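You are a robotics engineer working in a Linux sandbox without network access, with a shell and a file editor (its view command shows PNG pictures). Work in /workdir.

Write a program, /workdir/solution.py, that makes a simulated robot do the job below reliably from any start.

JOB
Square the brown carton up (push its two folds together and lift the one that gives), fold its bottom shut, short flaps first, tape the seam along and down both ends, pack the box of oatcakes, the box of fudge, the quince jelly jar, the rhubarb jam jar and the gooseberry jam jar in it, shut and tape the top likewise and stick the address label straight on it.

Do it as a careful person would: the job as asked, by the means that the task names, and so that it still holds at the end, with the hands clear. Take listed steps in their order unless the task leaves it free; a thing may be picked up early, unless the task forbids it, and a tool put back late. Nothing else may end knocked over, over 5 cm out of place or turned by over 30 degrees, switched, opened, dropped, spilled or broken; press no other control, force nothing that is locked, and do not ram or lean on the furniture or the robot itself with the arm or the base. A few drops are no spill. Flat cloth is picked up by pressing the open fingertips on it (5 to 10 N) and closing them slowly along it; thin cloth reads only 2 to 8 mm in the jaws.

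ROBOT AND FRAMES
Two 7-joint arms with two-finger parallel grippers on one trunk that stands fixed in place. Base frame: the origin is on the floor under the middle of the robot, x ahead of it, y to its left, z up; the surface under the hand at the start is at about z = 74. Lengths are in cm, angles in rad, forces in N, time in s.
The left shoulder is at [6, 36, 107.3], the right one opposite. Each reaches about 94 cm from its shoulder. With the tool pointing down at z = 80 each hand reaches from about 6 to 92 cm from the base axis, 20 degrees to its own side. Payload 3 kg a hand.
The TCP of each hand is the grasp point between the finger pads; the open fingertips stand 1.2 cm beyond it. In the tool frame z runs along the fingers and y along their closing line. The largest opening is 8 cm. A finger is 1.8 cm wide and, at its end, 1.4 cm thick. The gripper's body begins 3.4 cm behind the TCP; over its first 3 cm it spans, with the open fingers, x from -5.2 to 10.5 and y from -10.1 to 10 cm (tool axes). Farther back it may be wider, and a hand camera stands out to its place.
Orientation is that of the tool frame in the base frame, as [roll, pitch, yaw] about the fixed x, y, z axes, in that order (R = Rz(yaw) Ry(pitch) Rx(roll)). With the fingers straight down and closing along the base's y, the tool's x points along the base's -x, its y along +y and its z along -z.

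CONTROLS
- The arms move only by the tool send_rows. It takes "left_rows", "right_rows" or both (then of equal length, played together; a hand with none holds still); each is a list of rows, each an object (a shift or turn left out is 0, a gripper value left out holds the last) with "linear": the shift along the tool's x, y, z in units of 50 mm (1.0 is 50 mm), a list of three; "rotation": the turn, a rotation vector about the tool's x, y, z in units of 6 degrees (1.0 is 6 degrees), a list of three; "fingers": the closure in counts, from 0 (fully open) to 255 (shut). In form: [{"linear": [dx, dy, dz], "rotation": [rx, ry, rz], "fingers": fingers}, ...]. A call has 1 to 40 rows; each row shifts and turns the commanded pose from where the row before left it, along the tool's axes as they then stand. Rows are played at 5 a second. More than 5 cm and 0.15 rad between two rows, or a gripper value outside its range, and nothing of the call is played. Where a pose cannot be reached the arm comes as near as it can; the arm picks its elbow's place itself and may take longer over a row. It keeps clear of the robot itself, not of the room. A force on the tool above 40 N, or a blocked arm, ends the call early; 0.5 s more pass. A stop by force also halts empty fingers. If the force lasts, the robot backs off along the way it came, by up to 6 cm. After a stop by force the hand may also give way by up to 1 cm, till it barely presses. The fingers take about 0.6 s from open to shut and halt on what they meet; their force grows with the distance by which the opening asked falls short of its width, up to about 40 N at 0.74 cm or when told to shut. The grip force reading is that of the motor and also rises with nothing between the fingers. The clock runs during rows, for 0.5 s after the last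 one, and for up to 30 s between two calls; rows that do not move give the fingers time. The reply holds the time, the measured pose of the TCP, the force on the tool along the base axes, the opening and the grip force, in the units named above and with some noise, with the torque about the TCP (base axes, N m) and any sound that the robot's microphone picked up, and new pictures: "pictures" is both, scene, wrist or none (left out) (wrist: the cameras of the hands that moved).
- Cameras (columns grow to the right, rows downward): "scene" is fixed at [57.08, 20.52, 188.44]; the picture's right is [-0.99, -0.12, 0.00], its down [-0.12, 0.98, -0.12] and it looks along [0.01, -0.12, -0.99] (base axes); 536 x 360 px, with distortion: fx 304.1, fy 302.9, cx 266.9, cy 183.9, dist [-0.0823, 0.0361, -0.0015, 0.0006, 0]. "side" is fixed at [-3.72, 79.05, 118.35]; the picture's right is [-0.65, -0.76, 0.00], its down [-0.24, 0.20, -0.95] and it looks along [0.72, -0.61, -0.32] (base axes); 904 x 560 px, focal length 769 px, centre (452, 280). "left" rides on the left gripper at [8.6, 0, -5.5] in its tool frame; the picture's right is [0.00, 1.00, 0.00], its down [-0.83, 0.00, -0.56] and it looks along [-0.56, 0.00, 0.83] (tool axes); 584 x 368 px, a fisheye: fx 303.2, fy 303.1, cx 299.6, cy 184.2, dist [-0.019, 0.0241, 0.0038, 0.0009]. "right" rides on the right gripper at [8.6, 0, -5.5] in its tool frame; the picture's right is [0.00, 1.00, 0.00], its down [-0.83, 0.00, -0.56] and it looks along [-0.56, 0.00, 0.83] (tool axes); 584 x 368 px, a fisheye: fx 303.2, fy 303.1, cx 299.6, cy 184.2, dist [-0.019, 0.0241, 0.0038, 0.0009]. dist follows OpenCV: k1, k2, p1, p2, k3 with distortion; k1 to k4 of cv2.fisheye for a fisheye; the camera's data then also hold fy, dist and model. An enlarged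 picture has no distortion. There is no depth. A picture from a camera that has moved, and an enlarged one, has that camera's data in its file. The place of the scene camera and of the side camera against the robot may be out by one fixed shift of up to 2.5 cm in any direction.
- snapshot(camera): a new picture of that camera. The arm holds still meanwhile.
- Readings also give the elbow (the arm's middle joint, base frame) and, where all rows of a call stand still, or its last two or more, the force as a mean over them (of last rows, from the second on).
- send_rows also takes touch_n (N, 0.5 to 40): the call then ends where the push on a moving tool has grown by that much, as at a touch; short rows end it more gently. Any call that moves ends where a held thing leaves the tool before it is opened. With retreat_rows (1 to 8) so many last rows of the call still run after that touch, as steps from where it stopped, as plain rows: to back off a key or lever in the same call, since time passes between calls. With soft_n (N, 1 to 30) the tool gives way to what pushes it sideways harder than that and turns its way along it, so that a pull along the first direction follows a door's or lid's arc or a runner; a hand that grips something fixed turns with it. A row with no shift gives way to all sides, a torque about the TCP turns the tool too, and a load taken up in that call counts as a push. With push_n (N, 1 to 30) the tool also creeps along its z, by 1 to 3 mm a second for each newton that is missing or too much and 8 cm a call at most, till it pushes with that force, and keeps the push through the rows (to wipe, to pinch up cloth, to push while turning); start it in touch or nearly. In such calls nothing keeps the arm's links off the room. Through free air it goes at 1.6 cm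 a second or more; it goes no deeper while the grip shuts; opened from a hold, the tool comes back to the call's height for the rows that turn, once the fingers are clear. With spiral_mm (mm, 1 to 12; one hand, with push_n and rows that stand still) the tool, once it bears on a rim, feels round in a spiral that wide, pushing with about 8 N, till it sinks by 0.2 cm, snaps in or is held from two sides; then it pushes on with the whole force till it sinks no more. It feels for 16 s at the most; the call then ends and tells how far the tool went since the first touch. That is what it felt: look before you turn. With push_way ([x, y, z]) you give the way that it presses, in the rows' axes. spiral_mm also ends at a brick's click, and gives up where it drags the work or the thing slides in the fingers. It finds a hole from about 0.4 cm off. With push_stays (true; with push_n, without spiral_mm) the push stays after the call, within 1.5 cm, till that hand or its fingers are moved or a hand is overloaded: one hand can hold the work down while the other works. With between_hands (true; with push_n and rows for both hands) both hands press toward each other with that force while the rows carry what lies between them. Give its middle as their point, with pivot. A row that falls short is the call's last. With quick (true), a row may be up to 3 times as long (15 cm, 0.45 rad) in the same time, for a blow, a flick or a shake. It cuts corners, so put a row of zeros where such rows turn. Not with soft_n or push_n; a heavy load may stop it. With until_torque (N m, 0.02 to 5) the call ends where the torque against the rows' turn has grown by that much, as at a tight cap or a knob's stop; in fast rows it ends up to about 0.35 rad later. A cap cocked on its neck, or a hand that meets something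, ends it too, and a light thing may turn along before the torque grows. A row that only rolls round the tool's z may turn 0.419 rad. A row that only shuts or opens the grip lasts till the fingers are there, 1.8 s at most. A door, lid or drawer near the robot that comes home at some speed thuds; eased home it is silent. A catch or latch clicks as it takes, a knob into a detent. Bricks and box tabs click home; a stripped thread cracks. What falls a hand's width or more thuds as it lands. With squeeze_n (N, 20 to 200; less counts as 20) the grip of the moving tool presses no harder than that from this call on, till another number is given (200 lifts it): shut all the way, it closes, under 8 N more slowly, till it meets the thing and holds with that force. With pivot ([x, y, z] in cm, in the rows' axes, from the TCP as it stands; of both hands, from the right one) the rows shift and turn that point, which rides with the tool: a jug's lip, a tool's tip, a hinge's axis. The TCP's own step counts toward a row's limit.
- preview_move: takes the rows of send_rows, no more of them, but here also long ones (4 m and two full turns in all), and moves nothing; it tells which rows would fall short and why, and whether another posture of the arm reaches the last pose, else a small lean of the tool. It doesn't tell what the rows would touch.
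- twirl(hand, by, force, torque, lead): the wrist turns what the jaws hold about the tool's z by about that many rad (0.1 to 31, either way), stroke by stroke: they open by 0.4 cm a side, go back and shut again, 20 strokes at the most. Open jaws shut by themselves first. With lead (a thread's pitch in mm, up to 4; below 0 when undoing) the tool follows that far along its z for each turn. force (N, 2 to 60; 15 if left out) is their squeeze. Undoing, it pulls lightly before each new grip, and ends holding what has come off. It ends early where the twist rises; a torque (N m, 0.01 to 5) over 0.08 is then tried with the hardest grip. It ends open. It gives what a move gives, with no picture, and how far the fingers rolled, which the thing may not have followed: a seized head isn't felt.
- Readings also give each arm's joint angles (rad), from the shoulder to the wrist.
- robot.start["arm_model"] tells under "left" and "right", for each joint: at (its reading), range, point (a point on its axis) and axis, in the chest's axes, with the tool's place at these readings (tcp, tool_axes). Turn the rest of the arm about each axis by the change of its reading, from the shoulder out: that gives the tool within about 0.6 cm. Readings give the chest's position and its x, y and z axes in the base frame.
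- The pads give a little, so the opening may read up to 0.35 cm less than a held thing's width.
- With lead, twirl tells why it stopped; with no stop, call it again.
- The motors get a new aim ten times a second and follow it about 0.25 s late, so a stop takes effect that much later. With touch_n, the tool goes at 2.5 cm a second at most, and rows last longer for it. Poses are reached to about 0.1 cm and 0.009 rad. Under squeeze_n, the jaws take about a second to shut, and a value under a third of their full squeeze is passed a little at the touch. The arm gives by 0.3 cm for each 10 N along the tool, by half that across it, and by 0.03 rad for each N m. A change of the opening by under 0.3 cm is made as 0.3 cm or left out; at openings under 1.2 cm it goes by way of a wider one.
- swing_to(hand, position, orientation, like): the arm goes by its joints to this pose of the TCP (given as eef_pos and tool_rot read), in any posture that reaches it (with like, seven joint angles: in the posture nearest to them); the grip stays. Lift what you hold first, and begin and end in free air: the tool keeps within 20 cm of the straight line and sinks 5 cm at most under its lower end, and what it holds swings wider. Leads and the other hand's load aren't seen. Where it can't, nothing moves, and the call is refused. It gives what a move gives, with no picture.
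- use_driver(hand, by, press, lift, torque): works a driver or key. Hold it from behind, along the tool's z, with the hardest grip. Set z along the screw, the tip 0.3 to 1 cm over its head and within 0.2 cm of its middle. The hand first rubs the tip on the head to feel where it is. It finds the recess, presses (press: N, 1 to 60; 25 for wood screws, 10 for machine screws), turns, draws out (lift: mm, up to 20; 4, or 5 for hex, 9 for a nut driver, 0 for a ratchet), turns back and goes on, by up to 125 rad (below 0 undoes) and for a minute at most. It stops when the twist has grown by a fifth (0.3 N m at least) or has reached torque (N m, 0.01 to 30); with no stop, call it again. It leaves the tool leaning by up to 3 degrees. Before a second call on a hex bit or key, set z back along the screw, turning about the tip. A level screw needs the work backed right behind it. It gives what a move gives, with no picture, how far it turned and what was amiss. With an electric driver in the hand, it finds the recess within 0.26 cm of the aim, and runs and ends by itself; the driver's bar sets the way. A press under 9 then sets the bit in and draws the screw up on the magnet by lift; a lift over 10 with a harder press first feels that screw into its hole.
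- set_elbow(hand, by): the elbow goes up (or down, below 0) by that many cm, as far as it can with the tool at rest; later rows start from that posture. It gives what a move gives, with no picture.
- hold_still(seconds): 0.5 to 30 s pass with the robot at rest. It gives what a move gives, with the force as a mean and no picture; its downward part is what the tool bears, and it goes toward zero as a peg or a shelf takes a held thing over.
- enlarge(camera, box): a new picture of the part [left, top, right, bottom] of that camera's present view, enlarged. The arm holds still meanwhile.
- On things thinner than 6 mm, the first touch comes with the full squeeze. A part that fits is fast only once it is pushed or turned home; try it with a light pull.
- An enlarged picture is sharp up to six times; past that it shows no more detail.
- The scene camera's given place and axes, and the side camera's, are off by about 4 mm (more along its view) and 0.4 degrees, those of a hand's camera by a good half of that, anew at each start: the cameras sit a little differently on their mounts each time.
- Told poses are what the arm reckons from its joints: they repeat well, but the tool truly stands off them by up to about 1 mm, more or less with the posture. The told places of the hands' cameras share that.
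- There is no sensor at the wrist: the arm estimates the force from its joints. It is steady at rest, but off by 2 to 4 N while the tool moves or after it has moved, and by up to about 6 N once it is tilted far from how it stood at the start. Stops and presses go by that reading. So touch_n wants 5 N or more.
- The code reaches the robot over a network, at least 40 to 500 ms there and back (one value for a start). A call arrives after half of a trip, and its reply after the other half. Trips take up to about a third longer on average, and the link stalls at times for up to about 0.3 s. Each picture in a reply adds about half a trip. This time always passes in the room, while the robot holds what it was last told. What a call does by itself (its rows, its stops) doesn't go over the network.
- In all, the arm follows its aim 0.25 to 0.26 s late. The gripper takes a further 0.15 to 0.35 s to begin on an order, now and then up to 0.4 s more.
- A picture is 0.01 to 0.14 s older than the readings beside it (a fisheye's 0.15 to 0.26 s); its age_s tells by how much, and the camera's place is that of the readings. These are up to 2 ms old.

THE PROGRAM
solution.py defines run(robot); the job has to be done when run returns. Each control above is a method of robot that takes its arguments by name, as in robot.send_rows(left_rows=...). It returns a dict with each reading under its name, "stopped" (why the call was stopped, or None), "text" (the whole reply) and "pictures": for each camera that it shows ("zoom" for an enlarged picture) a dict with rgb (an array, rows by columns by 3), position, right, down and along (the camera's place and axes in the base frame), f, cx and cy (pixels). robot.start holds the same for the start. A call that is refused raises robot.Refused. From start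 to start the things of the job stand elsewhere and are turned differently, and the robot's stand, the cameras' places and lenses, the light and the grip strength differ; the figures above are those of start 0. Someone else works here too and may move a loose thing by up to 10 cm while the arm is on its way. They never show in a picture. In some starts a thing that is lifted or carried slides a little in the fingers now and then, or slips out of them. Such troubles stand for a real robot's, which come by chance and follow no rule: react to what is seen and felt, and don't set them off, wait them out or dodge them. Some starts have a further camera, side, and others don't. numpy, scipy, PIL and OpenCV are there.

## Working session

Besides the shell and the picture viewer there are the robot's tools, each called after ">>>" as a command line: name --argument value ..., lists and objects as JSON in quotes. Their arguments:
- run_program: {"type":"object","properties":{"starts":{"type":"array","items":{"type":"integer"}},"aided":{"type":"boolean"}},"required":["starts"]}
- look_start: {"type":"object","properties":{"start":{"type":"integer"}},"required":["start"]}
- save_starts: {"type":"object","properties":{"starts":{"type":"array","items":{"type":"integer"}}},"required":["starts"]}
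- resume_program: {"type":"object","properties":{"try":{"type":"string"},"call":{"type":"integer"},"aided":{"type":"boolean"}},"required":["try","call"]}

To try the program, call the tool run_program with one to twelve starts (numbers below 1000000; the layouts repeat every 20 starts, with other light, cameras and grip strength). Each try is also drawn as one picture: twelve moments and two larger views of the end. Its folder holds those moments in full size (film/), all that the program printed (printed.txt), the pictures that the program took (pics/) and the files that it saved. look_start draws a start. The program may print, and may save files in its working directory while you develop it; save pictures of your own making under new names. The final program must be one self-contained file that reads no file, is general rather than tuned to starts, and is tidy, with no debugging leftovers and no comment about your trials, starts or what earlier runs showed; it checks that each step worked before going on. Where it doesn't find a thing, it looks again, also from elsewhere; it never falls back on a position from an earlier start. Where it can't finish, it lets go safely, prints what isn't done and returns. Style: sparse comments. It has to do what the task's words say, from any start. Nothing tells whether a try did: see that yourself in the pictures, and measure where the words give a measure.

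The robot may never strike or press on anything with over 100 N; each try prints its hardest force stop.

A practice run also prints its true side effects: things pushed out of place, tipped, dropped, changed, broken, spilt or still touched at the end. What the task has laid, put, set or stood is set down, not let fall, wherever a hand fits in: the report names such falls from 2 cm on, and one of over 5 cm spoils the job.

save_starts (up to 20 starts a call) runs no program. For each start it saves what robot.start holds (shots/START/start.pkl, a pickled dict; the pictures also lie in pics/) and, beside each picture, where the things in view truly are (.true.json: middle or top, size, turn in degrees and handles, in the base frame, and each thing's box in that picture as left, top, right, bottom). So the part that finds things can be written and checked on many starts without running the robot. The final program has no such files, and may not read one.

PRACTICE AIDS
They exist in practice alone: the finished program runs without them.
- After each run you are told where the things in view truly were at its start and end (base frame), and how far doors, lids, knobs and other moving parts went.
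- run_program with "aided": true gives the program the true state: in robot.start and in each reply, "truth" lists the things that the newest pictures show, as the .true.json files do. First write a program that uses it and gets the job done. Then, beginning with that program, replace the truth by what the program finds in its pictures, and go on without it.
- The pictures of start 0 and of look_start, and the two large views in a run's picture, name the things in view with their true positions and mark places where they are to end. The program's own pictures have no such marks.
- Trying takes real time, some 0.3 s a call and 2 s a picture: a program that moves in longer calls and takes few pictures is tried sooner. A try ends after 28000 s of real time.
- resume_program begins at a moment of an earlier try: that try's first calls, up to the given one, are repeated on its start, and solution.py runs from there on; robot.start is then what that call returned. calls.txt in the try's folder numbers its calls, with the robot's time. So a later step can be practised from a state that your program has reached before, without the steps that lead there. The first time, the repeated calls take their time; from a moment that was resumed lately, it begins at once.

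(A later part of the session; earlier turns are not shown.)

```bash
cd /workdir; cat src/sight.py; cat dev/harness.py dev/build.py dev/whole.py dev/smoke.py
```

```text
# The table as a map with cells of half a centimetre.
CELL = 0.5
MAP = np.stack(np.meshgrid(np.arange(15, 110, CELL), np.arange(-85, 85, CELL), [0.0], indexing="ij"), -1)[:, :, 0]


def ramp(value, start, end):
    return np.clip((value - start) / (end - start), 0, 1)


def blur(image, sigma):
    return cv2.GaussianBlur(image.astype(np.float32), (0, 0), sigma)


class View:
    """A hand camera's picture without distortion, its colours taken relative to the table's."""
    LENS = np.array([[290.0, 0, 400], [0, 290.0, 230], [0, 0, 1]])

    def __init__(self, picture, cast=(0.0, 0.0), fingers=False):
        self.eye = vec(*picture["position"])
        self.axes = np.array([picture[k] for k in ("right", "down", "along")], float)
        lens = np.array([[picture["f"], 0, picture["cx"]], [0, picture.get("fy", picture["f"]), picture["cy"]], [0, 0, 1]])
        model = cv2.fisheye if picture.get("model") == "fisheye" else cv2
        maps = model.initUndistortRectifyMap(lens, vec(*picture.get("dist", [0] * 4)), np.eye(3), self.LENS,
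                                             (800, 430 if fingers else 315), cv2.CV_32FC1)
        rgb = picture["rgb"].astype(np.float32)
        self.known = cv2.remap(np.ones(rgb.shape[:2], np.float32), *maps, cv2.INTER_LINEAR) > 0.99
        r, g, b = np.log(cv2.remap(blur(rgb, 0.7), *maps, cv2.INTER_LINEAR, borderMode=cv2.BORDER_REPLICATE) + 6).transpose(2, 0, 1)
        self.warm, self.green, self.light = r - b - cast[0], g - (r + b) / 2 - cast[1], (r + g + b) / 3

    def project(self, points):
        seen = (points - self.eye) @ (self.LENS @ self.axes).T
        return np.clip(seen[..., :2] / np.maximum(seen[..., 2:], 1e-3), -3000, 3000)

    def ground(self, layer, height):
        """The layer as it would lie on the map at that height; NaN where it is not seen."""
        at = self.project(MAP + Z * height).astype(np.float32)
        layer = np.where(self.known, blur(layer, 1), np.nan).astype(np.float32)
        return cv2.remap(layer, at[..., 0], at[..., 1], cv2.INTER_NEAREST, borderValue=np.nan)

    def outline(self, solids):
        """Mask of the convex solids and the part of the picture that it covers."""
        at = self.project(solids)
        size = self.known.shape[::-1]
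        low = np.clip(at.min((0, 1)) - 8, 0, np.subtract(size, 1)).astype(int)
        high = np.clip(at.max((0, 1)) + 9, low + 1, size).astype(int)
        mask = np.zeros((high - low)[::-1], np.uint8)
        for corners in ((at - low) * 16).astype(np.int32):
            cv2.fillConvexPoly(mask, cv2.convexHull(corners), 1, cv2.LINE_8, 4)
        return mask, (slice(low[1], high[1]), slice(low[0], high[0]))

    # How much each pixel looks like a material, from 0 to 1.

    def hue(self, angle, spread, least, full):
        warm = self.warm - 0.15
        off = np.abs(wrap(np.degrees(np.arctan2(self.green, warm)) - angle))
        return ramp(off, spread * 1.3, spread * 0.7) * ramp(np.hypot(warm, self.green), least, full)

    def table(self):
        return ramp(np.hypot(self.warm, self.green * 2), 0.12, 0.06)

    def card(self):
        return ramp(self.warm, 0.12, 0.5) * ramp(np.abs(self.green - 0.07 * self.warm), 0.13, 0.06)

    def red(self):
        return self.hue(-24, 12, 0.2, 0.7)

    def deep_red(self):
        return self.red() * ramp(self.warm - 0.62 * cv2.dilate(self.warm * self.red(), np.ones((15, 15))), 0, 0.3)

    def gold(self):
        return self.hue(19, 7.5, 0.1, 0.3)

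    def leaf(self):
        return ramp(self.green - 0.4 * np.abs(self.warm), 0.06, 0.2)

    def purple(self):
        return self.hue(-123, 30, 0.15, 0.4)

    def blue(self):
        return self.hue(182, 20, 0.3, 0.55)

    def paper(self):
        light = cv2.morphologyEx(self.light, cv2.MORPH_CLOSE, np.ones((7, 7)))
        brightest = cv2.dilate(blur(light, 2), np.ones((41, 41)))
        return ramp(light - brightest, -0.55, -0.15) * ramp(np.hypot(self.warm - 0.15, self.green), 0.4, 0.25)


def overlay(views, colour, height):
    """The mean of what the views show at each cell of the map."""
    layers = np.array([v.ground(colour(v), height) for v in views])
    return np.nansum(layers, 0) / np.maximum(np.isfinite(layers).sum(0), 1)


def table_cast(picture):
    """The table is the bluest large surface in front of the robot."""
    view = View(picture)
    area = (MAP[..., 0] > 45) & (MAP[..., 0] < 72) & (np.abs(MAP[..., 1]) < 55)
    colours = np.array([view.ground(layer, TABLE)[area] for layer in (view.warm, view.green)]).T
    colours = colours[np.isfinite(colours[:, 0])]
    low, high = np.percentile(colours[:, 0], [8, 28])
    return np.median(colours[(colours[:, 0] >= low) & (colours[:, 0] <= high)], 0)


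def table_edge(views):
    share = overlay(views, View.table, TABLE)[:, np.abs(MAP[0, :, 1]) < 50].mean(1)
    rise = [share[i:i + 6].mean() - share[max(i - 6, 0):i].mean() - 0.5 * share[:i].mean() for i in range(1, 100)]
    return MAP[1 + int(np.argmax(rise)), 0, 0]


# Shapes are arrays of convex solids, each given by its corners.

def block(low, high):
    return np.array([[(x, y, z) for x in (low[0], high[0]) for y in (low[1], high[1]) for z in (low[2], high[2])]], float)


def drum(radius, bottom, top, x=0.0, y=0.0):
    return np.array([[vec(x, y, z) + way(a) * radius for a in range(0, 360, 20) for z in (bottom, top)]])


def join(*shapes):
    most = max(s.shape[1] for s in shapes)
    return np.concatenate([s[:, np.arange(most) % s.shape[1]] for s in shapes])


def posed(shape, x, y, heading, z=0.0):
    c, s = cos(heading), sin(heading)
    return shape @ np.array([[c, s, 0], [-s, c, 0], [0, 0, 1]]) + (x, y, z)


def carton_shape(corner, upper, lower):
    """The standing carton about its middle; upper and lower are the angles of the flaps: far, left, near, right."""
    slant = way(corner) * 7
    corners = [X * 10 - slant, X * 10 + slant, slant - X * 10, -slant - X * 10]
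    plates = []
    for i in range(4):
        a, b = corners[i], corners[(i + 1) % 4]
        run = (b - a) / (20 if i % 2 else 14)
        out = vec(run[1], -run[0], 0)
        plates.append((a - Z * 4.8, b - a, Z * 9.6, out * 0.35))
        for up, angle in ((Z, upper[i]), (-Z, lower[i])):
            plates.append((a + run * 0.25 + up * (4.8 if i % 2 else 4.45), b - a - run * 0.5,
                           (up * cos(angle) - out * sin(angle)) * 7, (out * cos(angle) + up * sin(angle)) * 0.35))
    return np.c_[np.ones(8), block((0, 0, 0), (1, 1, 1))[0]] @ np.array(plates)


STRAIGHT, CLOSED = (0,) * 4, (90,) * 4


def lying_shape(corner):
    """The open carton on its long wall, its openings along x."""
    return carton_shape(corner, STRAIGHT, STRAIGHT) @ np.array([-Y, Z, -X]) + Z * (TABLE + 0.35 + 7 * sin(corner))


class Fit:
    """The values for which a shape's outline best matches a colour in the views."""

    def __init__(self, views, colour, shape, guesses, spreads, scales=(0, 5, 2), stiff=0.0):
        self.views, self.shape = views, shape
        self.colours = [colour(v).astype(np.float32) for v in views]
        self.values, spreads = None, vec(*spreads)
        self.random = np.random.default_rng(0)
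        for scale in scales:
            if scale:
                layers = [self.contrast(v, c, scale) for v, c in zip(views, self.colours)]
            else:
                layers = [(c - 0.2 - 0.8 * v.table() * (1 - c)) * v.known for v, c in zip(views, self.colours)]
            if self.values is None:
                self.values = first = vec(*max(guesses, key=lambda guess: self.score(layers, guess)))

            def merit(values):
                return self.score(layers, values) - (scale or 10) * np.sum(stiff * np.abs(values - first))
            self.climb(merit, np.diag(spreads * (scale or 10) / 10)[spreads > 0])
        self.measure()

    @staticmethod
    def contrast(view, colour, scale):
        weight = view.known.astype(np.float32)
        return (colour - blur(colour * weight, scale) / np.maximum(blur(weight, scale), 1e-3)) * weight

    def score(self, layers, values):
        solids = self.shape(*values)
        outlines = [view.outline(solids) for view in self.views]
        return sum(float((layer[part] * mask).sum()) for layer, (mask, part) in zip(layers, outlines))

    def climb(self, merit, basis):
        """An evolution strategy: the cloud of trial values moves to its best members and takes their shape."""
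        size, best = len(basis), (merit(self.values), self.values)
        middle, spread = np.zeros(size), np.eye(size)
        for _ in range(4 + size):
            trials = self.random.multivariate_normal(middle, spread, 8 + 4 * size)
            merits = np.array([merit(self.values + t @ basis) for t in trials])
            elite = trials[np.argsort(-merits)[:2 + size]]
            best = max(best, (merits.max(), self.values + elite[0] @ basis), key=lambda pair: pair[0])
            spread = 0.4 * spread + 0.6 * (elite - middle).T @ (elite - middle) / len(elite)
            middle = elite.mean(0)
        last = self.values + middle @ basis
        self.values = last if merit(last) >= best[0] else best[1]

    def measure(self):
        """Shares of the colour within and around the outline, and of bare table within it."""
        sums = np.zeros(5)
        for view, colour in zip(self.views, self.colours):
            mask, part = view.outline(self.shape(*self.values))
            inner = cv2.erode(mask, np.ones((3, 3))) * view.known[part]
            rim = (cv2.dilate(mask, np.ones((15, 15))) - cv2.dilate(mask, np.ones((5, 5)))) * view.known[part]
            sums += [inner.sum(), rim.sum(), (colour[part] * inner).sum(), (colour[part] * rim).sum(), (view.table()[part] * inner).sum()]
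        self.pixels = sums[0]
        self.inside, self.around, self.bare = sums[2:] / np.maximum(sums[[0, 1, 0]], 1)


def within(point, reach):
    return np.linalg.norm(MAP[..., :2] - point[:2], axis=-1) < reach


def seek(layer, size, allowed, fit, good):
    """Try the fit where patches of that size stand out on the map; None if it is nowhere good."""
    patch, surround = (cv2.blur(layer.astype(np.float32), (int(s / CELL) | 1,) * 2) for s in (size, 2.2 * size))
    merit = np.where(allowed, blur(patch - 0.7 * surround, 1), 0)
    for _ in range(3):
        if merit.max() < 0.1:
            break
        spot = MAP[np.unravel_index(np.argmax(merit), merit.shape)]
        found = fit(*spot[:2])
        if good(found):
            return found
        merit[within(spot, size)] = 0
    return None


def find_flat(views, allowed):
    flat = lying_shape(2)

    def fit(x, y):
        guesses = [(x, y + dy, a) for dy in (-6, -3, 0, 3, 6) for a in range(-40, 41, 10)]
        return Fit(views, View.card, lambda *pose: posed(flat, *pose), guesses, (1.5, 1.5, 5))
    layer = overlay(views, lambda v: v.card() * ramp(v.warm, 0.76, 0.68), TABLE + 0.8)
    return seek(layer, 22, allowed, fit, lambda f: f.inside > 0.9 and f.around < 0.35)


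# The tape gun's red hub and handle, about the middle of the roll.
GUN = join(drum(3.7, 5.1, 5.4), block((-19, -3.75, 1.15), (-5.8, -1.65, 4.65)))


def find_gun(views, allowed):
    def fit(x, y):
        guesses = [(x, y, a) for a in range(-180, 180, 6)]
        return Fit(views, View.red, lambda *pose: posed(GUN, *pose, TABLE), guesses, (0.8, 0.8, 3))
    return seek(overlay(views, View.red, TABLE + 5.3), 6.5, allowed, fit, lambda f: f.inside > 0.8 and f.around < 0.15)


LABEL, LABEL_HEIGHT = block((-5.7, -3.8, 0), (5.7, 3.8, 0)), 81.5


def find_label(views, allowed):
    def fit(x, y):
        guesses = [(x + dx, y, a) for dx in (-2, -1, 0, 1, 2) for a in range(-45, 46, 9)]
        return Fit(views, View.paper, lambda *pose: posed(LABEL, *pose, LABEL_HEIGHT), guesses, (0.8, 0.8, 4), (10, 5, 2))
    light = overlay(views, lambda v: v.light, LABEL_HEIGHT)
    standing_out = ramp(light - cv2.morphologyEx(light, cv2.MORPH_OPEN, np.ones((21, 21))), 0.2, 0.9)
    layer = standing_out * overlay(views, View.paper, LABEL_HEIGHT)
    return seek(layer, 8, allowed, fit, lambda f: f.inside > 0.75 and f.around < 0.35)


class Item:
    """A box, known by the colour around its top, or a jar, known by its lid."""

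    def __init__(self, name, tint, height, length=None):
        self.name, self.tint, self.height, self.length = name, tint, height, length
        self.pose = None

    def shape(self, extent):
        """The extent is how far the colour shows down a box's sides, or out to a lid's rim."""
        if self.length:
            return block((-self.length / 2, -2, self.height - np.clip(extent, 1.5, self.height)), (self.length / 2, 2, self.height))
        return drum(extent, self.height - 0.8, self.height)

    def colour(self, view):
        colour = cv2.morphologyEx(self.tint(view).astype(np.float32), cv2.MORPH_OPEN, np.ones((3, 3)))
        if self.length:
            size = int(min(1500 / (view.eye[2] - 80), 120)) | 1
            joined = cv2.morphologyEx(((colour > 0.5) & view.known).astype(np.uint8), cv2.MORPH_CLOSE, np.ones((size, size)))
            for contour in cv2.findContours(joined, cv2.RETR_EXTERNAL, cv2.CHAIN_APPROX_SIMPLE)[0]:
                cv2.fillConvexPoly(colour, cv2.convexHull(contour), 1.0)
        return colour

    def find(self, views, allowed, floor=74.4):
        def fit(x, y):
            turns = range(0, 180, 12) if self.length else [0]
            guesses = [(x + dx, y + dy, a, extent) for dx in (-1, 0, 1) for dy in (-1, 0, 1) for a in turns
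                       for extent in ((2, 4, 5.5) if self.length else (1.9,))]
            return Fit(views, self.colour, lambda x, y, heading, extent: posed(self.shape(extent), x, y, heading, floor),
                       guesses, (0.6, 0.6, 5, 1) if self.length else (0.6, 0.6, 0, 0.1), (8, 4, 2))
        return seek(overlay(views, self.colour, floor + self.height - 0.5), 5 if self.length else 3.5, allowed, fit,
                    lambda f: f.inside > 0.75 and f.around < 0.3 and (self.length or 1.4 < f.values[3] < 2.4))


def the_items():
    return [Item("box of oatcakes", View.blue, 6.0, 10.0), Item("box of fudge", View.purple, 5.5, 7.5),
            Item("quince jelly jar", View.gold, 6.2), Item("rhubarb jam jar", View.deep_red, 6.2),
            Item("gooseberry jam jar", View.leaf, 6.2)]


def footprint(solids, margin=0.0):
    cells = np.zeros(MAP.shape[:2], np.uint8)
    for corners in ((solids[..., :2] - MAP[0, 0, :2]) / CELL * 16).astype(np.int32):
        cv2.fillConvexPoly(cells, cv2.convexHull(corners[:, ::-1].copy()), 1, cv2.LINE_8, 4)
    return distances(cells) <= margin


def distances(cells):
    return cv2.distanceTransform((cells == 0).astype(np.uint8), cv2.DIST_L2, cv2.DIST_MASK_PRECISE) * CELL


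def lookup(layer, points):
    at = np.clip(np.round((points[..., :2] - MAP[0, 0, :2]) / CELL).astype(int), 0, np.subtract(MAP.shape[:2], 1))
    return layer[at[..., 0], at[..., 1]]


def occupied(views, edge, carton):
    """Cells where no view shows the table or the flat carton, and those of them that show neither wood nor tape gun."""
    def shows(colour):
        return np.nan_to_num([v.ground(colour(v), TABLE) for v in views]).max(0) > 0.5

    def solid(cells):
        return cv2.morphologyEx(cells.astype(np.uint8), cv2.MORPH_OPEN, np.ones((3, 3))) > 0
    taken = solid(~shows(View.table) & (MAP[..., 0] > edge + 1) & ~footprint(carton, 1.0))
    return taken, solid(taken & ~shows(lambda v: ramp(v.warm, 0.3, 0.4)))
import re,sys,os,pickle,traceback,time
np.set_printoptions(precision=2,suppress=True,linewidth=170)
LOG=open('log.txt','w',buffering=1)
def log(*a): LOG.write(' '.join(map(str,a))+'\n')
START=int(os.getcwd().split('start')[-1].split('_')[0]) if 'start' in os.getcwd() else 0
MODELS=pickle.load(open('/workdir/shots/%d/start.pkl'%(START%20),'rb'))['arm_model']
TRUTH={}; NOW={}; VERBOSE=[True]
def _truth(r):
    if r.get('truth'):
        NOW.clear(); NOW.update({t['name']:t for t in r['truth']}); TRUTH.update(NOW)
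def words(r): return [l[:150] for l in r.get('text','').split('\n') if l and not l.startswith(('left_','right_','chest','time_s','truth','stops so','right joints','left joints'))]
def tstr():
    c=NOW.get('brown carton',{})
    return '%s %s/%s '%(c.get('centre'),c.get('yaw'),c.get('tilt'))+' '.join('%s=%.0f'%(''.join(w[0] for w in n.split()[2:4]).replace('bw','Bw'),t['now']) for n,t in sorted(NOW.items()) if 'now' in t)
_note=Arms.note; LAST={}; NCALL=[0]
def note(self,r):
    old=self.state; _note(self,r); _truth(r); NCALL[0]+=1
    f=[x for x in traceback.extract_stack()[:-1] if x.name not in ('move','go','grip','swing','note','<lambda>','both')][-1]
    s='#%d %s:%d t=%.0f'%(CALLS[0],f.name,f.lineno,r['time_s'])
    for h in SIDE:
        if np.abs(vec(*r[h+'_eef_pos'])-old[h+"_eef_pos"]).max()>.15 or abs(r[h+'_width']-old[h+'_width'])>.1:
            q=vec(*r[h+'_joint angles']); ch=self.chains[h]; m=np.minimum(q-ch.low,ch.high-q)
            s+=' %s%s F%s w%.1f'%(h[0].upper(),np.round(r[h+'_eef_pos'],1),np.round(r[h+'_ft_force']).astype(int),r[h+'_width'])+(' j%d:%.2f'%(m.argmin()+1,m.min()) if m.min()<.12 else '')+(' q3=%.1f'%q[2] if abs(q[2])>1 else '')
    t=re.sub(r" (bb|fb|lb|rb)=90| Bw=93| [lr]w=87| ..=-?[01]\b","",tstr()) if NOW else ""
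    if t!=LAST.get('t'): s+=' | '+t; LAST['t']=t
    s=re.sub(r" (bb|fb|lb|rb)=90| Bw=93| [lr]w=87","",s)
    if VERBOSE[0] or words(r): log(s,*words(r))
    return r
Arms.note=note
def zoom(robot,c,p,size):
    import json
    cam=json.load(open('/workdir/shots/%d/pics/000_%s.json'%(START%20,c))); H,W=cv2.imread('/workdir/shots/%d/pics/000_%s.png'%(START%20,c)).shape[:2]
    d=vec(*p)-cam['position']; z=d@cam['along']; u=cam['cx']+cam['f']*(d@cam['right'])/z; v=cam['cy']+cam['f']*(d@cam['down'])/z; r=cam['f']*size/z/2
    _truth(robot.enlarge(camera=c,box=[int(b) for b in (max(0,u-r*W/H),max(0,v-r),min(W,u+r*W/H),min(H,v+r))]))
print=log
def run(robot):
    robot=Proxy(robot)
    _truth(robot.start)
    try: trial(robot)
    except Exception as e: log('FAILED',repr(e)[:200],[(x.name,x.lineno) for x in traceback.extract_tb(e.__traceback__)][2:])
def cam_pose(target,dist,along,up):
    a=unit(along); Rt=frame(a,up)@frame(vec(-0.56,0,0.83),X).T
    return target-a*dist-Rt@vec(8.6,0,-5.5),Rt,None
SHOTS=[]
def keep(tag,cam,r,**extra):
    _truth(r); pic=dict(r['pictures'][cam if cam in r['pictures'] else 'zoom']); pic['rgb']=cv2.imencode('.png',pic['rgb'])[1]
    pickle.dump(dict(tag=tag,cam=cam,pic=pic,now=dict(NOW),all=dict(TRUTH),**extra),open('shot_%03d_%s_%s.pkl'%(len(SHOTS),tag,cam),'wb')); SHOTS.append(tag)

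CALLS=[0]; JOB=[None]
class Proxy:
    def __init__(self,robot): self._r=robot
    def __getattr__(self,name):
        a=getattr(self._r,name)
        if name in ('start','Refused') or not callable(a): return a
        def call(**k):
            try: r=a(**k)
            except self._r.Refused as e:
                CALLS[0]+=1; log('#%d REFUSED'%CALLS[0],name,str(e)[:120]); raise
            CALLS[0]+=1
            if name=='snapshot':
                j=JOB[0]; f=[x.name for x in traceback.extract_stack()[:-1] if x.name not in ('look','<lambda>','<listcomp>','see','see_logged','see_standing','see_lying')][-1]
                keep('%04d_%s'%(CALLS[0],f),k['camera'],r,centre=j.centre,heading=j.heading,corner=j.corner,mount=dict(j.mount),cast=dict(j.cast),pose={h:j.arms.pose(h) for h in SIDE})
            return r
        return call
def true_carton(job):
    t=NOW.get('brown carton')
    return t and (t['centre'],t['yaw'],t['tilt'])
_see=Job.see
def see_logged(self,*a,**k):
    before=(*self.centre[:2],self.heading); t0=time.process_time()
    r=_see(self,*a,**k)
    log('SEE',vec(*before),'->',vec(*self.centre[:2],self.heading),np.round(r),'bare %.3f cpu %.1f'%(FITS[-1].bare,time.process_time()-t0),'| true',tstr() if NOW else '')
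    return r
Job.see=see_logged
FITS=[]; _measure=Fit.measure
def measure(self): _measure(self); FITS[:]=[self]
Fit.measure=measure
TRAIL=[]; STEP=[0]; _rows=Arms.rows
def rows_logged(self,*a):
    rows,trail=_rows(self,*a); j=JOB[0]
    f=[x.name for x in traceback.extract_stack()[:-1] if x.name not in ('move','go','grip','swing','<lambda>','both')][-1]
    if j: TRAIL.append((STEP[0],f,j.centre,j.heading,trail))
    return rows,trail
Arms.rows=rows_logged
def items_now(): return {k.split()[-1 if 'box' in k else 0][:4]:(*v['centre'],v['yaw'],v['tilt']) for k,v in NOW.items() if 'box of' in k or ' jar' in k}
_put=Job.put_in
def put_logged(self,item,*a):
    _put(self,item,*a)
    if TRUTH:
        _truth(self.arms.robot._r.snapshot(camera='scene')); CALLS[0]+=1
        log('PUT',item.name,{k:(*np.round(rot(Z,-self.heading)@(vec(*v[:3])-self.centre),1).tolist(),round(wrap(v[3]-self.heading,90)),v[4]) for k,v in items_now().items() if abs(v[1]-self.centre[1])<12})
Job.put_in=put_logged
def save_state(job,tag):
    pickle.dump(TRAIL,open('trail.pkl','wb'))
    d={k:v for k,v in job.__dict__.items() if k not in ('arms','items')}
    d['items']=[{k:v for k,v in i.__dict__.items() if k!='tint'} for i in job.items]; d['aim']=job.arms.aim
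    pickle.dump(d,open('state_%04d_%s.pkl'%(CALLS[0],tag),'wb'))
def load_state(job,run,call):
    import glob
    d=pickle.load(open(glob.glob('/workdir/runs/%s*/state_%04d_*.pkl'%(run,call))[0],'rb'))
    for i,v in zip(job.items,d.pop('items')): i.__dict__.update(v)
    job.arms.aim=d.pop('aim'); job.__dict__.update(d); CALLS[0]=call
def whole(robot,first=0,last=99,resume=None):
    job=JOB[0]=Job(robot,MODELS)
    if resume: load_state(job,*resume)
    for k,(name,step) in list(enumerate(job.steps()))[first:last]:
        save_state(job,str(k)); log('=== STEP',k,name,'call',CALLS[0],'t=%.0f'%job.arms.state['time_s'])
        STEP[0]=k; step()
        if k<2: log('edge',job.edge,'gun',job.gun,'label',job.label,'items',[i.pose for i in job.items],'mount',job.mount)
        if k==3: log('spot',job.spot)
    save_state(job,'end'); log('=== END call',CALLS[0],'t=%.0f'%job.arms.state['time_s'])
    return job
def gun_in_hand(job,robot,tag=''):
    _truth(robot.snapshot(camera='scene')); t=NOW.get('red tape gun')
    if not t: return log('GUN unseen')
    p,R=job.arms.pose('right'); c=R.T@(vec(*t['centre'])-p); h=R.T@(vec(*t['handles'][0])-p)
    log('GUN',tag,'centre',c,'handle',h,'pivot %.1f'%math.degrees(math.atan2(c[2]-h[2],h[0]-c[0])),'w',job.arms.width('right'),job.arms.state['right_grasp_force'])
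import sys,os
# usage: build.py [tail]   -> solution.py
parts=[open('/workdir/src/%s.py'%n).read().rstrip()+'\n' for n in ('core','sight','job') if os.path.exists('/workdir/src/%s.py'%n)]
s='\n\n'.join(parts)
if len(sys.argv)>1: s+='\n\n'+open('/workdir/dev/harness.py').read()+'\n'+open(sys.argv[1]).read()
open('/workdir/solution.py','w').write(s)
compile(s,'solution.py','exec')
def trial(robot): whole(robot)
# runs solution.py (dev build) on a fake robot: catches typos; pictures are replayed from run 055_start22
import os,sys,pickle,glob,numpy as np,cv2
from scipy.spatial.transform import Rotation as R
os.makedirs('/tmp/smoke_start22',exist_ok=True); os.chdir('/tmp/smoke_start22'); os.system('rm -f *')
G={'__name__':'sol'}; exec(compile(open('/workdir/solution.py').read(),'solution.py','exec'),G)
SH=[pickle.load(open(f,'rb')) for f in sorted(glob.glob('/workdir/runs/055_start22/shot_*.pkl'))]
class Fake:
    class Refused(Exception): pass
    def __init__(s):
        s.start=pickle.load(open('/workdir/shots/2/start.pkl','rb')); s.s={k:v for k,v in s.start.items() if k!='pictures'}; s.s.update(stopped=None,text=''); s.n=0
    def r(s,dt,text=''): s.s['time_s']+=dt; return dict(s.s,text=text)
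    def send_rows(s,**k):
        import traceback; st=[x.name for x in traceback.extract_stack()]
        for h in ('left','right'):
            p=np.array(s.s[h+'_eef_pos']); r=R.from_euler('xyz',s.s[h+'_tool_rot'])
            for row in k.get(h+'_rows',[]):
                assert np.linalg.norm(row['linear'])<=1.001 and np.linalg.norm(row['rotation'])*np.radians(6)<=0.1501
                p=p+r.apply(np.array(row['linear'])*5); r=r*R.from_rotvec(np.array(row['rotation'])*np.radians(6)); n=len(k[h+'_rows'])
                if 'fingers' in row:
                    w=8*(1-row['fingers']/255)
                    if w<0.1: w=2.2 if any('gun' in x for x in st) else 4.0 if 'pick' in st else 0.32 if any('stand_' in x for x in st) else 0
                    s.s[h+'_width']=w
            s.s[h+'_eef_pos']=list(p); s.s[h+'_tool_rot']=list(r.as_euler('xyz'))
        return s.r(n/5+.7,'heard: rip, snap' if 'tape' in st else '')
    def swing_to(s,hand,position,orientation,like): s.s[hand+'_eef_pos']=position; s.s[hand+'_tool_rot']=orientation; return s.r(2.5)
    def hold_still(s,seconds): return s.r(seconds)
    def snapshot(s,camera):
        if s.n<14 and SH[s.n]['cam']==camera: d=SH[s.n]; s.n+=1
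        else: d=[x for x in SH[2:4] if x['cam']==camera][0]
        p=dict(d['pic']); p['rgb']=cv2.imdecode(p['rgb'],1); return dict(s.r(.2),pictures={camera:p})
J=G['Job']; see=J.see
def fake_see(self,shape,more=(),*a,**k):
    shape(*more)
    if self.arms.robot._r.n<14 if hasattr(self.arms.robot,'_r') else self.arms.robot.n<14: return see(self,shape,more,*a,**k)
    return np.array(more,float)
J.see=fake_see
G['run'](Fake())
if os.path.exists('log.txt'): os.system("grep -E '===|FAILED' log.txt | cut -c1-400 | tail -%s"%(sys.argv[1] if len(sys.argv)>1 else 2))
```

```bash
cd /workdir; sed -n 278,318p src/job.py; ls runs | tail -12; cat dev/brief.sh dev/shots.py dev/stand.py dev/vis.py dev/mont.py
```

```text
            arms.go("left", press(0, -4), press(0, -1))
            arms.go("left", *[press(a, np.interp(a, [20, 60], [0.35, 0.1])) for a in (0, 4, 8, 14, 20, 28, 36, 45, 55, 65, 78, 90, 98, 106)], step=0.6)
            arms.go("left", *[press(a, 0) for a in (95, 80, 65, 50, 35)], (self.at(5 * end, 2, level + 12), axes, None), step=1.5)

    def fold_long_flaps(self, level, splayed):
        """Ends with the left hand on the seam's near end, one finger on each long flap."""
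        arms = self.arms
        axes = leaning(self.left)

        def fold(hand, angles):
            hinge, out = self.at(-4 * SIDE[hand], 7 * SIDE[hand], level), self.out(hand)
            if splayed:
                return [self.face_push(hinge, out, a, np.interp(a, [-60, 20], [35, 45])) for a in angles]
            return [self.edge_press(hinge, out, a, np.interp(a, [0, 37], [23, 45]), 0.45) for a in angles]

        def begin(hand, last):
            out = self.out(hand)
            if splayed:
                first = fold(hand, [-85])[0]
                arms.go(hand, (first[0] + out * 4 + Z * 10, *first[1:]), (first[0] + out * 3.5, *first[1:]))
                arms.go(hand, *fold(hand, np.linspace(-85, last, 14)), step=1.0)
            else:
                first = fold(hand, [0])[0]
                arms.go(hand, (first[0] + Z * 5, *first[1:]), (first[0] + Z * 1.4, *first[1:]))
                arms.go(hand, *fold(hand, [0, 5, 10, 15, 20, 28, 35, last]), step=0.6)

        def pin(x, y, height, heading, tilt=45):
            return self.pin(self.at(x, y, level + 0.35 + height), heading, tilt, 4.2)

        arms.go("left", (self.at(0, 3.7, level + 12), axes, OPEN), (self.at(0, 3.7, level + 7), axes, OPEN))
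        arms.go("left", (self.at(0, 3.7, level + 1.1), axes, OPEN), step=1.5)
        begin("right", 41)
        arms.go("left", (self.at(0, 3.9, level + 5), axes, OPEN), (self.at(0, 4.2, level + 9.5), axes, OPEN),
                (self.at(0, 10, level + 13), axes, 4.2), step=2)
        arms.go("right", *fold("right", [48, 55, 65, 75, 85]), pin(4, -1.7, -0.5, -90), step=0.8)
        begin("left", 52)
        arms.go("left", *fold("left", [65, 75, 82]), pin(-4, 2.3, 0.6, 90), pin(-4, 2.3, 0.6, 90, 20), step=0.8)
        arms.go("left", pin(-4.8, 0.5, 0.6, 130, 15), pin(-4.8, 0.5, -0.3, 130, 15), step=0.4, turn=0.09)
        arms.go("left", pin(-4.8, 0.5, -0.7, 130, 15), step=0.2)
        arms.go("right", pin(4, -3, 2, -90), pin(4, -12, 12, -90), step=2)

057_start20
057_start21
057_start23
057_start24
057_start30
057_start35
058_start20
058_start21
058_start23
058_start30
058_start35
059_start30
#!/bin/bash
# usage: brief.sh RUN [pattern]
for d in /workdir/runs/$1*; do echo "--- $(basename $d)"; grep -E "${2:-^PUT|^tape|=== END|spot|stopped in|REFUSED|FAILED|thud|left the tool|^not done}" $d/log.txt | grep -v "changed by as much" | cut -c1-${3:-210}; done
import pickle,glob,cv2,numpy as np,os
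def shot(f):
    d=pickle.load(open(f,'rb')); d['pic']['rgb']=cv2.imdecode(d['pic']['rgb'],1); d['file']=f; return d
def shots(run,pat): return [shot(f) for f in sorted(glob.glob('/workdir/runs/%s*/shot_*%s*.pkl'%(run,pat)))]
def sheet(ims,cols,H=None,names=None):
    if os.path.exists('/tmp/m.png'): os.remove('/tmp/m.png')
    out=[]
    for k,i in enumerate(ims):
        if i.ndim==2: i=cv2.cvtColor(np.clip(i,0,255).astype(np.uint8),cv2.COLOR_GRAY2RGB)
        i=cv2.cvtColor(np.ascontiguousarray(i),cv2.COLOR_RGB2BGR)
        if H: i=cv2.resize(i,(int(i.shape[1]*H/i.shape[0]),H),interpolation=cv2.INTER_AREA)
        if names: cv2.putText(i,str(names[k]),(4,14),0,0.5,(0,255,255),1)
        out.append(i)
    rows=[np.hstack(out[k:k+cols]) for k in range(0,len(out),cols)]; W=max(r.shape[1] for r in rows)
    cv2.imwrite('/tmp/m.png',np.vstack([np.pad(r,((0,0),(0,W-r.shape[1]),(0,0))) for r in rows]))
def name(d): return d['file'].split('/')[-2][4:].replace('start','')+' '+d['tag']
exec(open('/workdir/dev/vis.py').read())
def true_standing(s):
    A=s['all']; t=A['brown carton']; lw=None
    for n,f in (('left wall',0),('right wall',0),('back wall',1)):
        k='brown carton '+n
        if k in s['now']: lw=180-s['now'][k]['now'] if f else s['now'][k]['now']
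    if lw is None: lw=A['brown carton left wall']['now']
    up=t['centre'][2]<82; h=wrap(t['yaw'],180); corner=180-lw if up else lw
    c=vec(*t['centre'][:2],0)-0.175*way(h+90)-7*way(h+corner)
    return vec(*c[:2],h,corner),(83.8 if up else 90.7)
def view_of(s,fingers=False):
    p=dict(s['pic']); p['position']=vec(*p['position'])+s['pose'][s['cam']][1]@s['mount'][s['cam']]
    return View(p,s['cast'][s['cam']],fingers)
def groups(S):
    G=[]
    for s in S:
        n=int(s['tag'][:4])
        if G and G[-1][-1]['file'].split('/')[-2]==s['file'].split('/')[-2] and int(G[-1][-1]['tag'][:4])==n-1: G[-1].append(s)
        else: G.append([s])
    return G
import sys,time; sys.path.insert(0,'/workdir/dev')
from shots import *
exec(open('/workdir/src/core.py').read()); exec(open('/workdir/src/sight.py').read())
np.set_printoptions(precision=2,suppress=True,linewidth=190)
def rgb_of(pic,v):
    K=np.array([[pic['f'],0,pic['cx']],[0,pic['fy'],pic['cy']],[0,0,1]])
    return cv2.remap(pic['rgb'],*cv2.fisheye.initUndistortRectifyMap(K,np.array(pic['dist']),np.eye(3),v.LENS,v.known.shape[::-1],cv2.CV_32FC1),cv2.INTER_LINEAR)
def draw(im,v,solids,col=(0,255,0)):
    m,part=v.outline(solids); e=(cv2.dilate(m,np.ones((3,3)))-m)>0; im[part][e]=col; return im
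def bystart(run,pat=''):
    D={}
    for s in shots(run,pat): D.setdefault(int(name(s).split()[0]),[]).append(s)
    return D
import sys,cv2,numpy as np,glob,os
# usage: mont.py run cols height pattern...
run=sorted(glob.glob('/workdir/runs/%s*'%sys.argv[1]))[-1] if sys.argv[1]!='L' else sorted(glob.glob('/workdir/runs/*'),key=lambda p:int(os.path.basename(p).split('_')[0]))[-1]
cols=int(sys.argv[2]); H=int(sys.argv[3]); fs=[]
for p in sys.argv[4:]: fs+=sorted(glob.glob(run+'/'+(p if '/' in p else 'pics/'+p)+'*.png'))
fs=[f for f in fs if not os.path.basename(f).startswith('000_') or 'film' in f or any(a.startswith('000') for a in sys.argv[4:])]
ims=[]
for f in fs:
    i=cv2.imread(f); i=cv2.resize(i,(int(i.shape[1]*H/i.shape[0]),H),interpolation=cv2.INTER_AREA)
    cv2.putText(i,os.path.basename(f)[:-4],(4,14),0,0.5,(0,255,255),1); ims.append(i)
rows=[np.hstack(ims[k:k+cols]) for k in range(0,len(ims),cols)]
W=max(r.shape[1] for r in rows)
cv2.imwrite('/tmp/m.png',np.vstack([np.pad(r,((0,0),(0,W-r.shape[1]),(0,0))) for r in rows])); print(run,len(fs))
```

View /workdir/start0/pics/000_side.png

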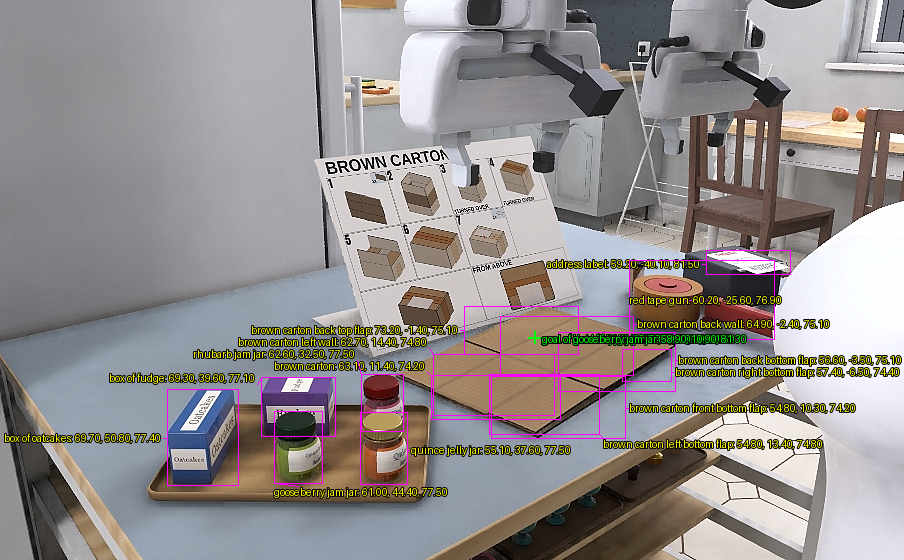

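```bash
cd /workdir; ls runs | grep -E "^04[678]"; for d in runs/047_* runs/048_*; do echo "--- $d"; grep -nE "left the tool|thud|GUN|gun" $d/log.txt | cut -c1-200 | head -14; done 2>/dev/null | head -90
```

```text
046_start10
047_start10
047_start14
047_start15
047_start3
048_start10
048_start15
--- runs/047_start10
1:{'name': 'red tape gun', 'centre': [57.5, -34.3, 76.9], 'size': [30.7, 12.5, 5.8], 'yaw': 0.0, 'tilt': 0, 'foot_top_z': [74.0, 79.8], 'handles': [[48.1, -36.0, 76.9]]} {'name': 'address label', 'cen
3:return_gun:347 t=23 R[ 53.6 -35.9  78.2] F[-1  0 -3] w2.2 stopped in row 7 (right hand): the force on the tool changed by as much as was asked; the commanded pose now lies on the row's line, as far 
6:return_gun:346 t=45 R[ 53.7 -35.8  80.2] F[-2  0  0] w0.0 | [50.5, -1.3, 74.2] -94.0/0 Bw=178 stopped in row 7 (right hand): the held thing left the tool; the commanded pose is now the measured one
12:    j.return_gun(); log('  ',NOW.get('red tape gun',{}).get('centre'))
14:  File "solution.py", line 346, in return_gun
22:<run_path>.Trouble: stopped in row 7 (right hand): the held thing left the tool; the commanded pose is now the measured one
--- runs/047_start14
1:{'name': 'red tape gun', 'centre': [47.5, -29.3, 76.9], 'size': [30.7, 12.5, 5.8], 'yaw': 0.0, 'tilt': 0, 'foot_top_z': [74.0, 79.8], 'handles': [[38.1, -31.0, 76.9]]} {'name': 'address label', 'cen
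3:return_gun:347 t=25 R[ 43.6 -30.9  78.2] F[-1  1 -3] w2.2 stopped in row 7 (right hand): the force on the tool changed by as much as was asked; the commanded pose now lies on the row's line, as far 
6:return_gun:347 t=51 R[ 43.5 -30.8  78.3] F[ 0  0 -4] w2.2 stopped in row 7 (right hand): the force on the tool changed by as much as was asked; the commanded pose now lies on the row's line, as far 
9:return_gun:347 t=76 R[ 43.7 -30.8  78.2] F[-1  0 -3] w2.2 stopped in row 7 (right hand): the force on the tool changed by as much as was asked; the commanded pose now lies on the row's line, as far 
12:return_gun:347 t=102 R[ 44.1 -30.6  78.2] F[-1  1 -5] w2.2 stopped in row 7 (right hand): the force on the tool changed by as much as was asked; the commanded pose now lies on the row's line, as fa
15:return_gun:347 t=128 R[ 44.2 -30.5  78.3] F[ 0  1 -4] w2.2 stopped in row 7 (right hand): the force on the tool changed by as much as was asked; the commanded pose now lies on the row's line, as fa
--- runs/047_start15
1:{'name': 'red tape gun', 'centre': [53.0, -30.9, 76.9], 'size': [30.7, 12.5, 5.8], 'yaw': -3.0, 'tilt': 0, 'foot_top_z': [74.0, 79.8], 'handles': [[43.6, -32.1, 76.9]]} {'name': 'address label', 'ce
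3:return_gun:347 t=27 R[ 49.  -32.2  78.2] F[ 0  0 -4] w2.2 stopped in row 7 (right hand): the force on the tool changed by as much as was asked; the commanded pose now lies on the row's line, as far 
6:return_gun:347 t=53 R[ 49.2 -32.2  78.4] F[-1  0  0] w2.2 stopped in row 7 (right hand): the force on the tool changed by as much as was asked; the commanded pose now lies on the row's line, as far 
9:return_gun:347 t=80 R[ 49.5 -32.1  78.2] F[ 0 -1 -2] w2.2 stopped in row 7 (right hand): the force on the tool changed by as much as was asked; the commanded pose now lies on the row's line, as far 
11:take_gun:340 t=93 R[ 49.6 -32.1  87.6] F[-1  0 -1] w0.0 stopped in row 4 (right hand): the held thing left the tool; the commanded pose is now the measured one
17:    j.take_gun(); s=[inhand()]
19:  File "solution.py", line 340, in take_gun
27:<run_path>.Trouble: stopped in row 4 (right hand): the held thing left the tool; the commanded pose is now the measured one
--- runs/047_start3
1:{'name': 'red tape gun', 'centre': [64.9, -35.1, 76.9], 'size': [30.7, 12.5, 5.8], 'yaw': 0.0, 'tilt': 0, 'foot_top_z': [74.0, 79.8], 'handles': [[55.5, -36.9, 76.9]]} {'name': 'address label', 'cen
3:return_gun:347 t=23 R[ 61.  -36.7  78.3] F[ 2  1 -2] w2.2 stopped in row 7 (right hand): the force on the tool changed by as much as was asked; the commanded pose now lies on the row's line, as far 
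6:return_gun:347 t=47 R[ 61.1 -36.5  78.2] F[ 0 -1 -3] w2.2 stopped in row 7 (right hand): the force on the tool changed by as much as was asked; the commanded pose now lies on the row's line, as far 
9:return_gun:347 t=70 R[ 61.4 -36.3  78.3] F[ 0 -1 -2] w2.2 stopped in row 7 (right hand): the force on the tool changed by as much as was asked; the commanded pose now lies on the row's line, as far 
12:return_gun:347 t=94 R[ 61.4 -36.1  78.3] F[ 0 -1 -3] w2.2 stopped in row 7 (right hand): the force on the tool changed by as much as was asked; the commanded pose now lies on the row's line, as far
15:return_gun:347 t=118 R[ 61.6 -35.9  78.3] F[ 1  0 -3] w2.2 stopped in row 7 (right hand): the force on the tool changed by as much as was asked; the commanded pose now lies on the row's line, as fa
--- runs/048_start10
3:return_gun:347 t=34 R[ 53.4 -31.2  76.6] F[ 0  0 -3] w2.2 | [49.2, -0.3, 74.5] -86.0/2 Bw=178 stopped in row 7 (right hand): the force on the tool changed by as much as was asked; the commanded pose
5:return_gun:347 t=57 R[ 53.5 -30.9  76.6] F[ 0  1 -3] w2.2 | [49.2, -0.3, 74.5] -86.0/2 Bw=178 stopped in row 7 (right hand): the force on the tool changed by as much as was asked; the commanded pose
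7:return_gun:347 t=81 R[ 53.4 -30.9  76.8] F[-1  0 -5] w2.2 | [49.2, -0.3, 74.5] -86.0/2 Bw=178 stopped in row 7 (right hand): the force on the tool changed by as much as was asked; the commanded pose
9:return_gun:347 t=104 R[ 53.5 -30.8  76.7] F[ 0 -2 -3] w2.2 | [49.2, -0.3, 74.5] -86.0/2 Bw=178 stopped in row 7 (right hand): the force on the tool changed by as much as was asked; the commanded pos
10:take_gun:340 t=117 R[ 53.4 -30.6  88. ] F[-1  0 -1] w0.0 | [49.1, -0.1, 74.2] -85.0/0 Bw=178 stopped in row 4 (right hand): the held thing left the tool; the commanded pose is now the measured one
16:    j.take_gun(); s=[inhand()]
18:  File "solution.py", line 340, in take_gun
26:<run_path>.Trouble: stopped in row 4 (right hand): the held thing left the tool; the commanded pose is now the measured one
--- runs/048_start15
3:return_gun:347 t=39 R[ 49.2 -27.6  76.7] F[-1  0 -2] w2.2 stopped in row 7 (right hand): the force on the tool changed by as much as was asked; the commanded pose now lies on the row's line, as far 
5:return_gun:346 t=63 R[ 49.1 -27.4  82.4] F[-2  0  0] w0.0 heard: thud stopped in row 7 (right hand): the held thing left the tool; the commanded pose is now the measured one
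11:    j.return_gun()
13:  File "solution.py", line 346, in return_gun
21:<run_path>.Trouble: stopped in row 7 (right hand): the held thing left the tool; the commanded pose is now the measured one
```

```bash
cd /workdir; cat runs/059_start30/log.txt | cut -c1-220 | head -30; grep -n -B6 -A3 "left the tool" runs/058_start20/log.txt | cut -c1-260
```

```text
GUN lifted centre [-3.41  1.72  2.6 ] handle [ 5.43 -0.   -0.43] pivot 18.9 w 2.18 22.5
GUN swung centre [-3.37  1.67  2.74] handle [ 5.48 -0.01 -0.42] pivot 19.7 w 2.18 23.2
GUN over centre [-3.31  1.68  2.72] handle [ 5.5  -0.   -0.45] pivot 19.8 w 2.18 23.0
GUN wall centre [-3.4   1.8   2.71] handle [ 5.44  0.03 -0.45] pivot 19.7 w 2.18 23.5
GUN 12 centre [-3.35  1.71  2.74] handle [ 5.49  0.04 -0.45] pivot 19.9 w 2.18 22.4
[ 1.6  0.1 -3.2] Counter()
GUN 11.4 centre [-3.34  1.76  2.65] handle [ 5.46 -0.03 -0.36] pivot 18.9 w 2.21 23.4
[ 3.7 -0.7 -3.7] Counter()
GUN 10.8 centre [-3.34  1.92  2.7 ] handle [ 5.45 -0.26 -0.31] pivot 18.9 w 2.28 23.2
[ 3.8  0.1 -3.3] Counter()
200-#209 pick:1038 t=383 L[ 68.2  38.1 101.1] F[-2 -1  2] w4.0
201-#210 pick:1039 t=385 L[ 68.2  38.1 101.1] F[-1 -1  1] w8.0
202-#212 pick:1044 t=386 L[68.8 39.1 86.1] F[0 0 2] w8.0
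203-#214 pick:1050 t=388 L[67.8 38.  82.6] F[-1  0  1] w6.2
204-#215 pick:1051 t=389 L[67.8 38.1 80. ] F[0 0 2] w6.2
205-#216 pick:1051 t=391 L[67.8 38.1 80. ] F[0 0 2] w3.9
206:#217 put_in:1066 t=394 L[67.8 38.  98.9] F[-1  0  2] w1.1 heard: thud stopped in row 7 (left hand): the held thing left the tool; the commanded pose is now the measured one
207:FAILED Slip('stopped in row 7 (left hand): the held thing left the tool; the commanded pose is now the measured one') [('whole', 1262), ('pack', 1088), ('put_logged', 1242), ('put_in', 1066), ('go', 188), ('move', 178)]
```

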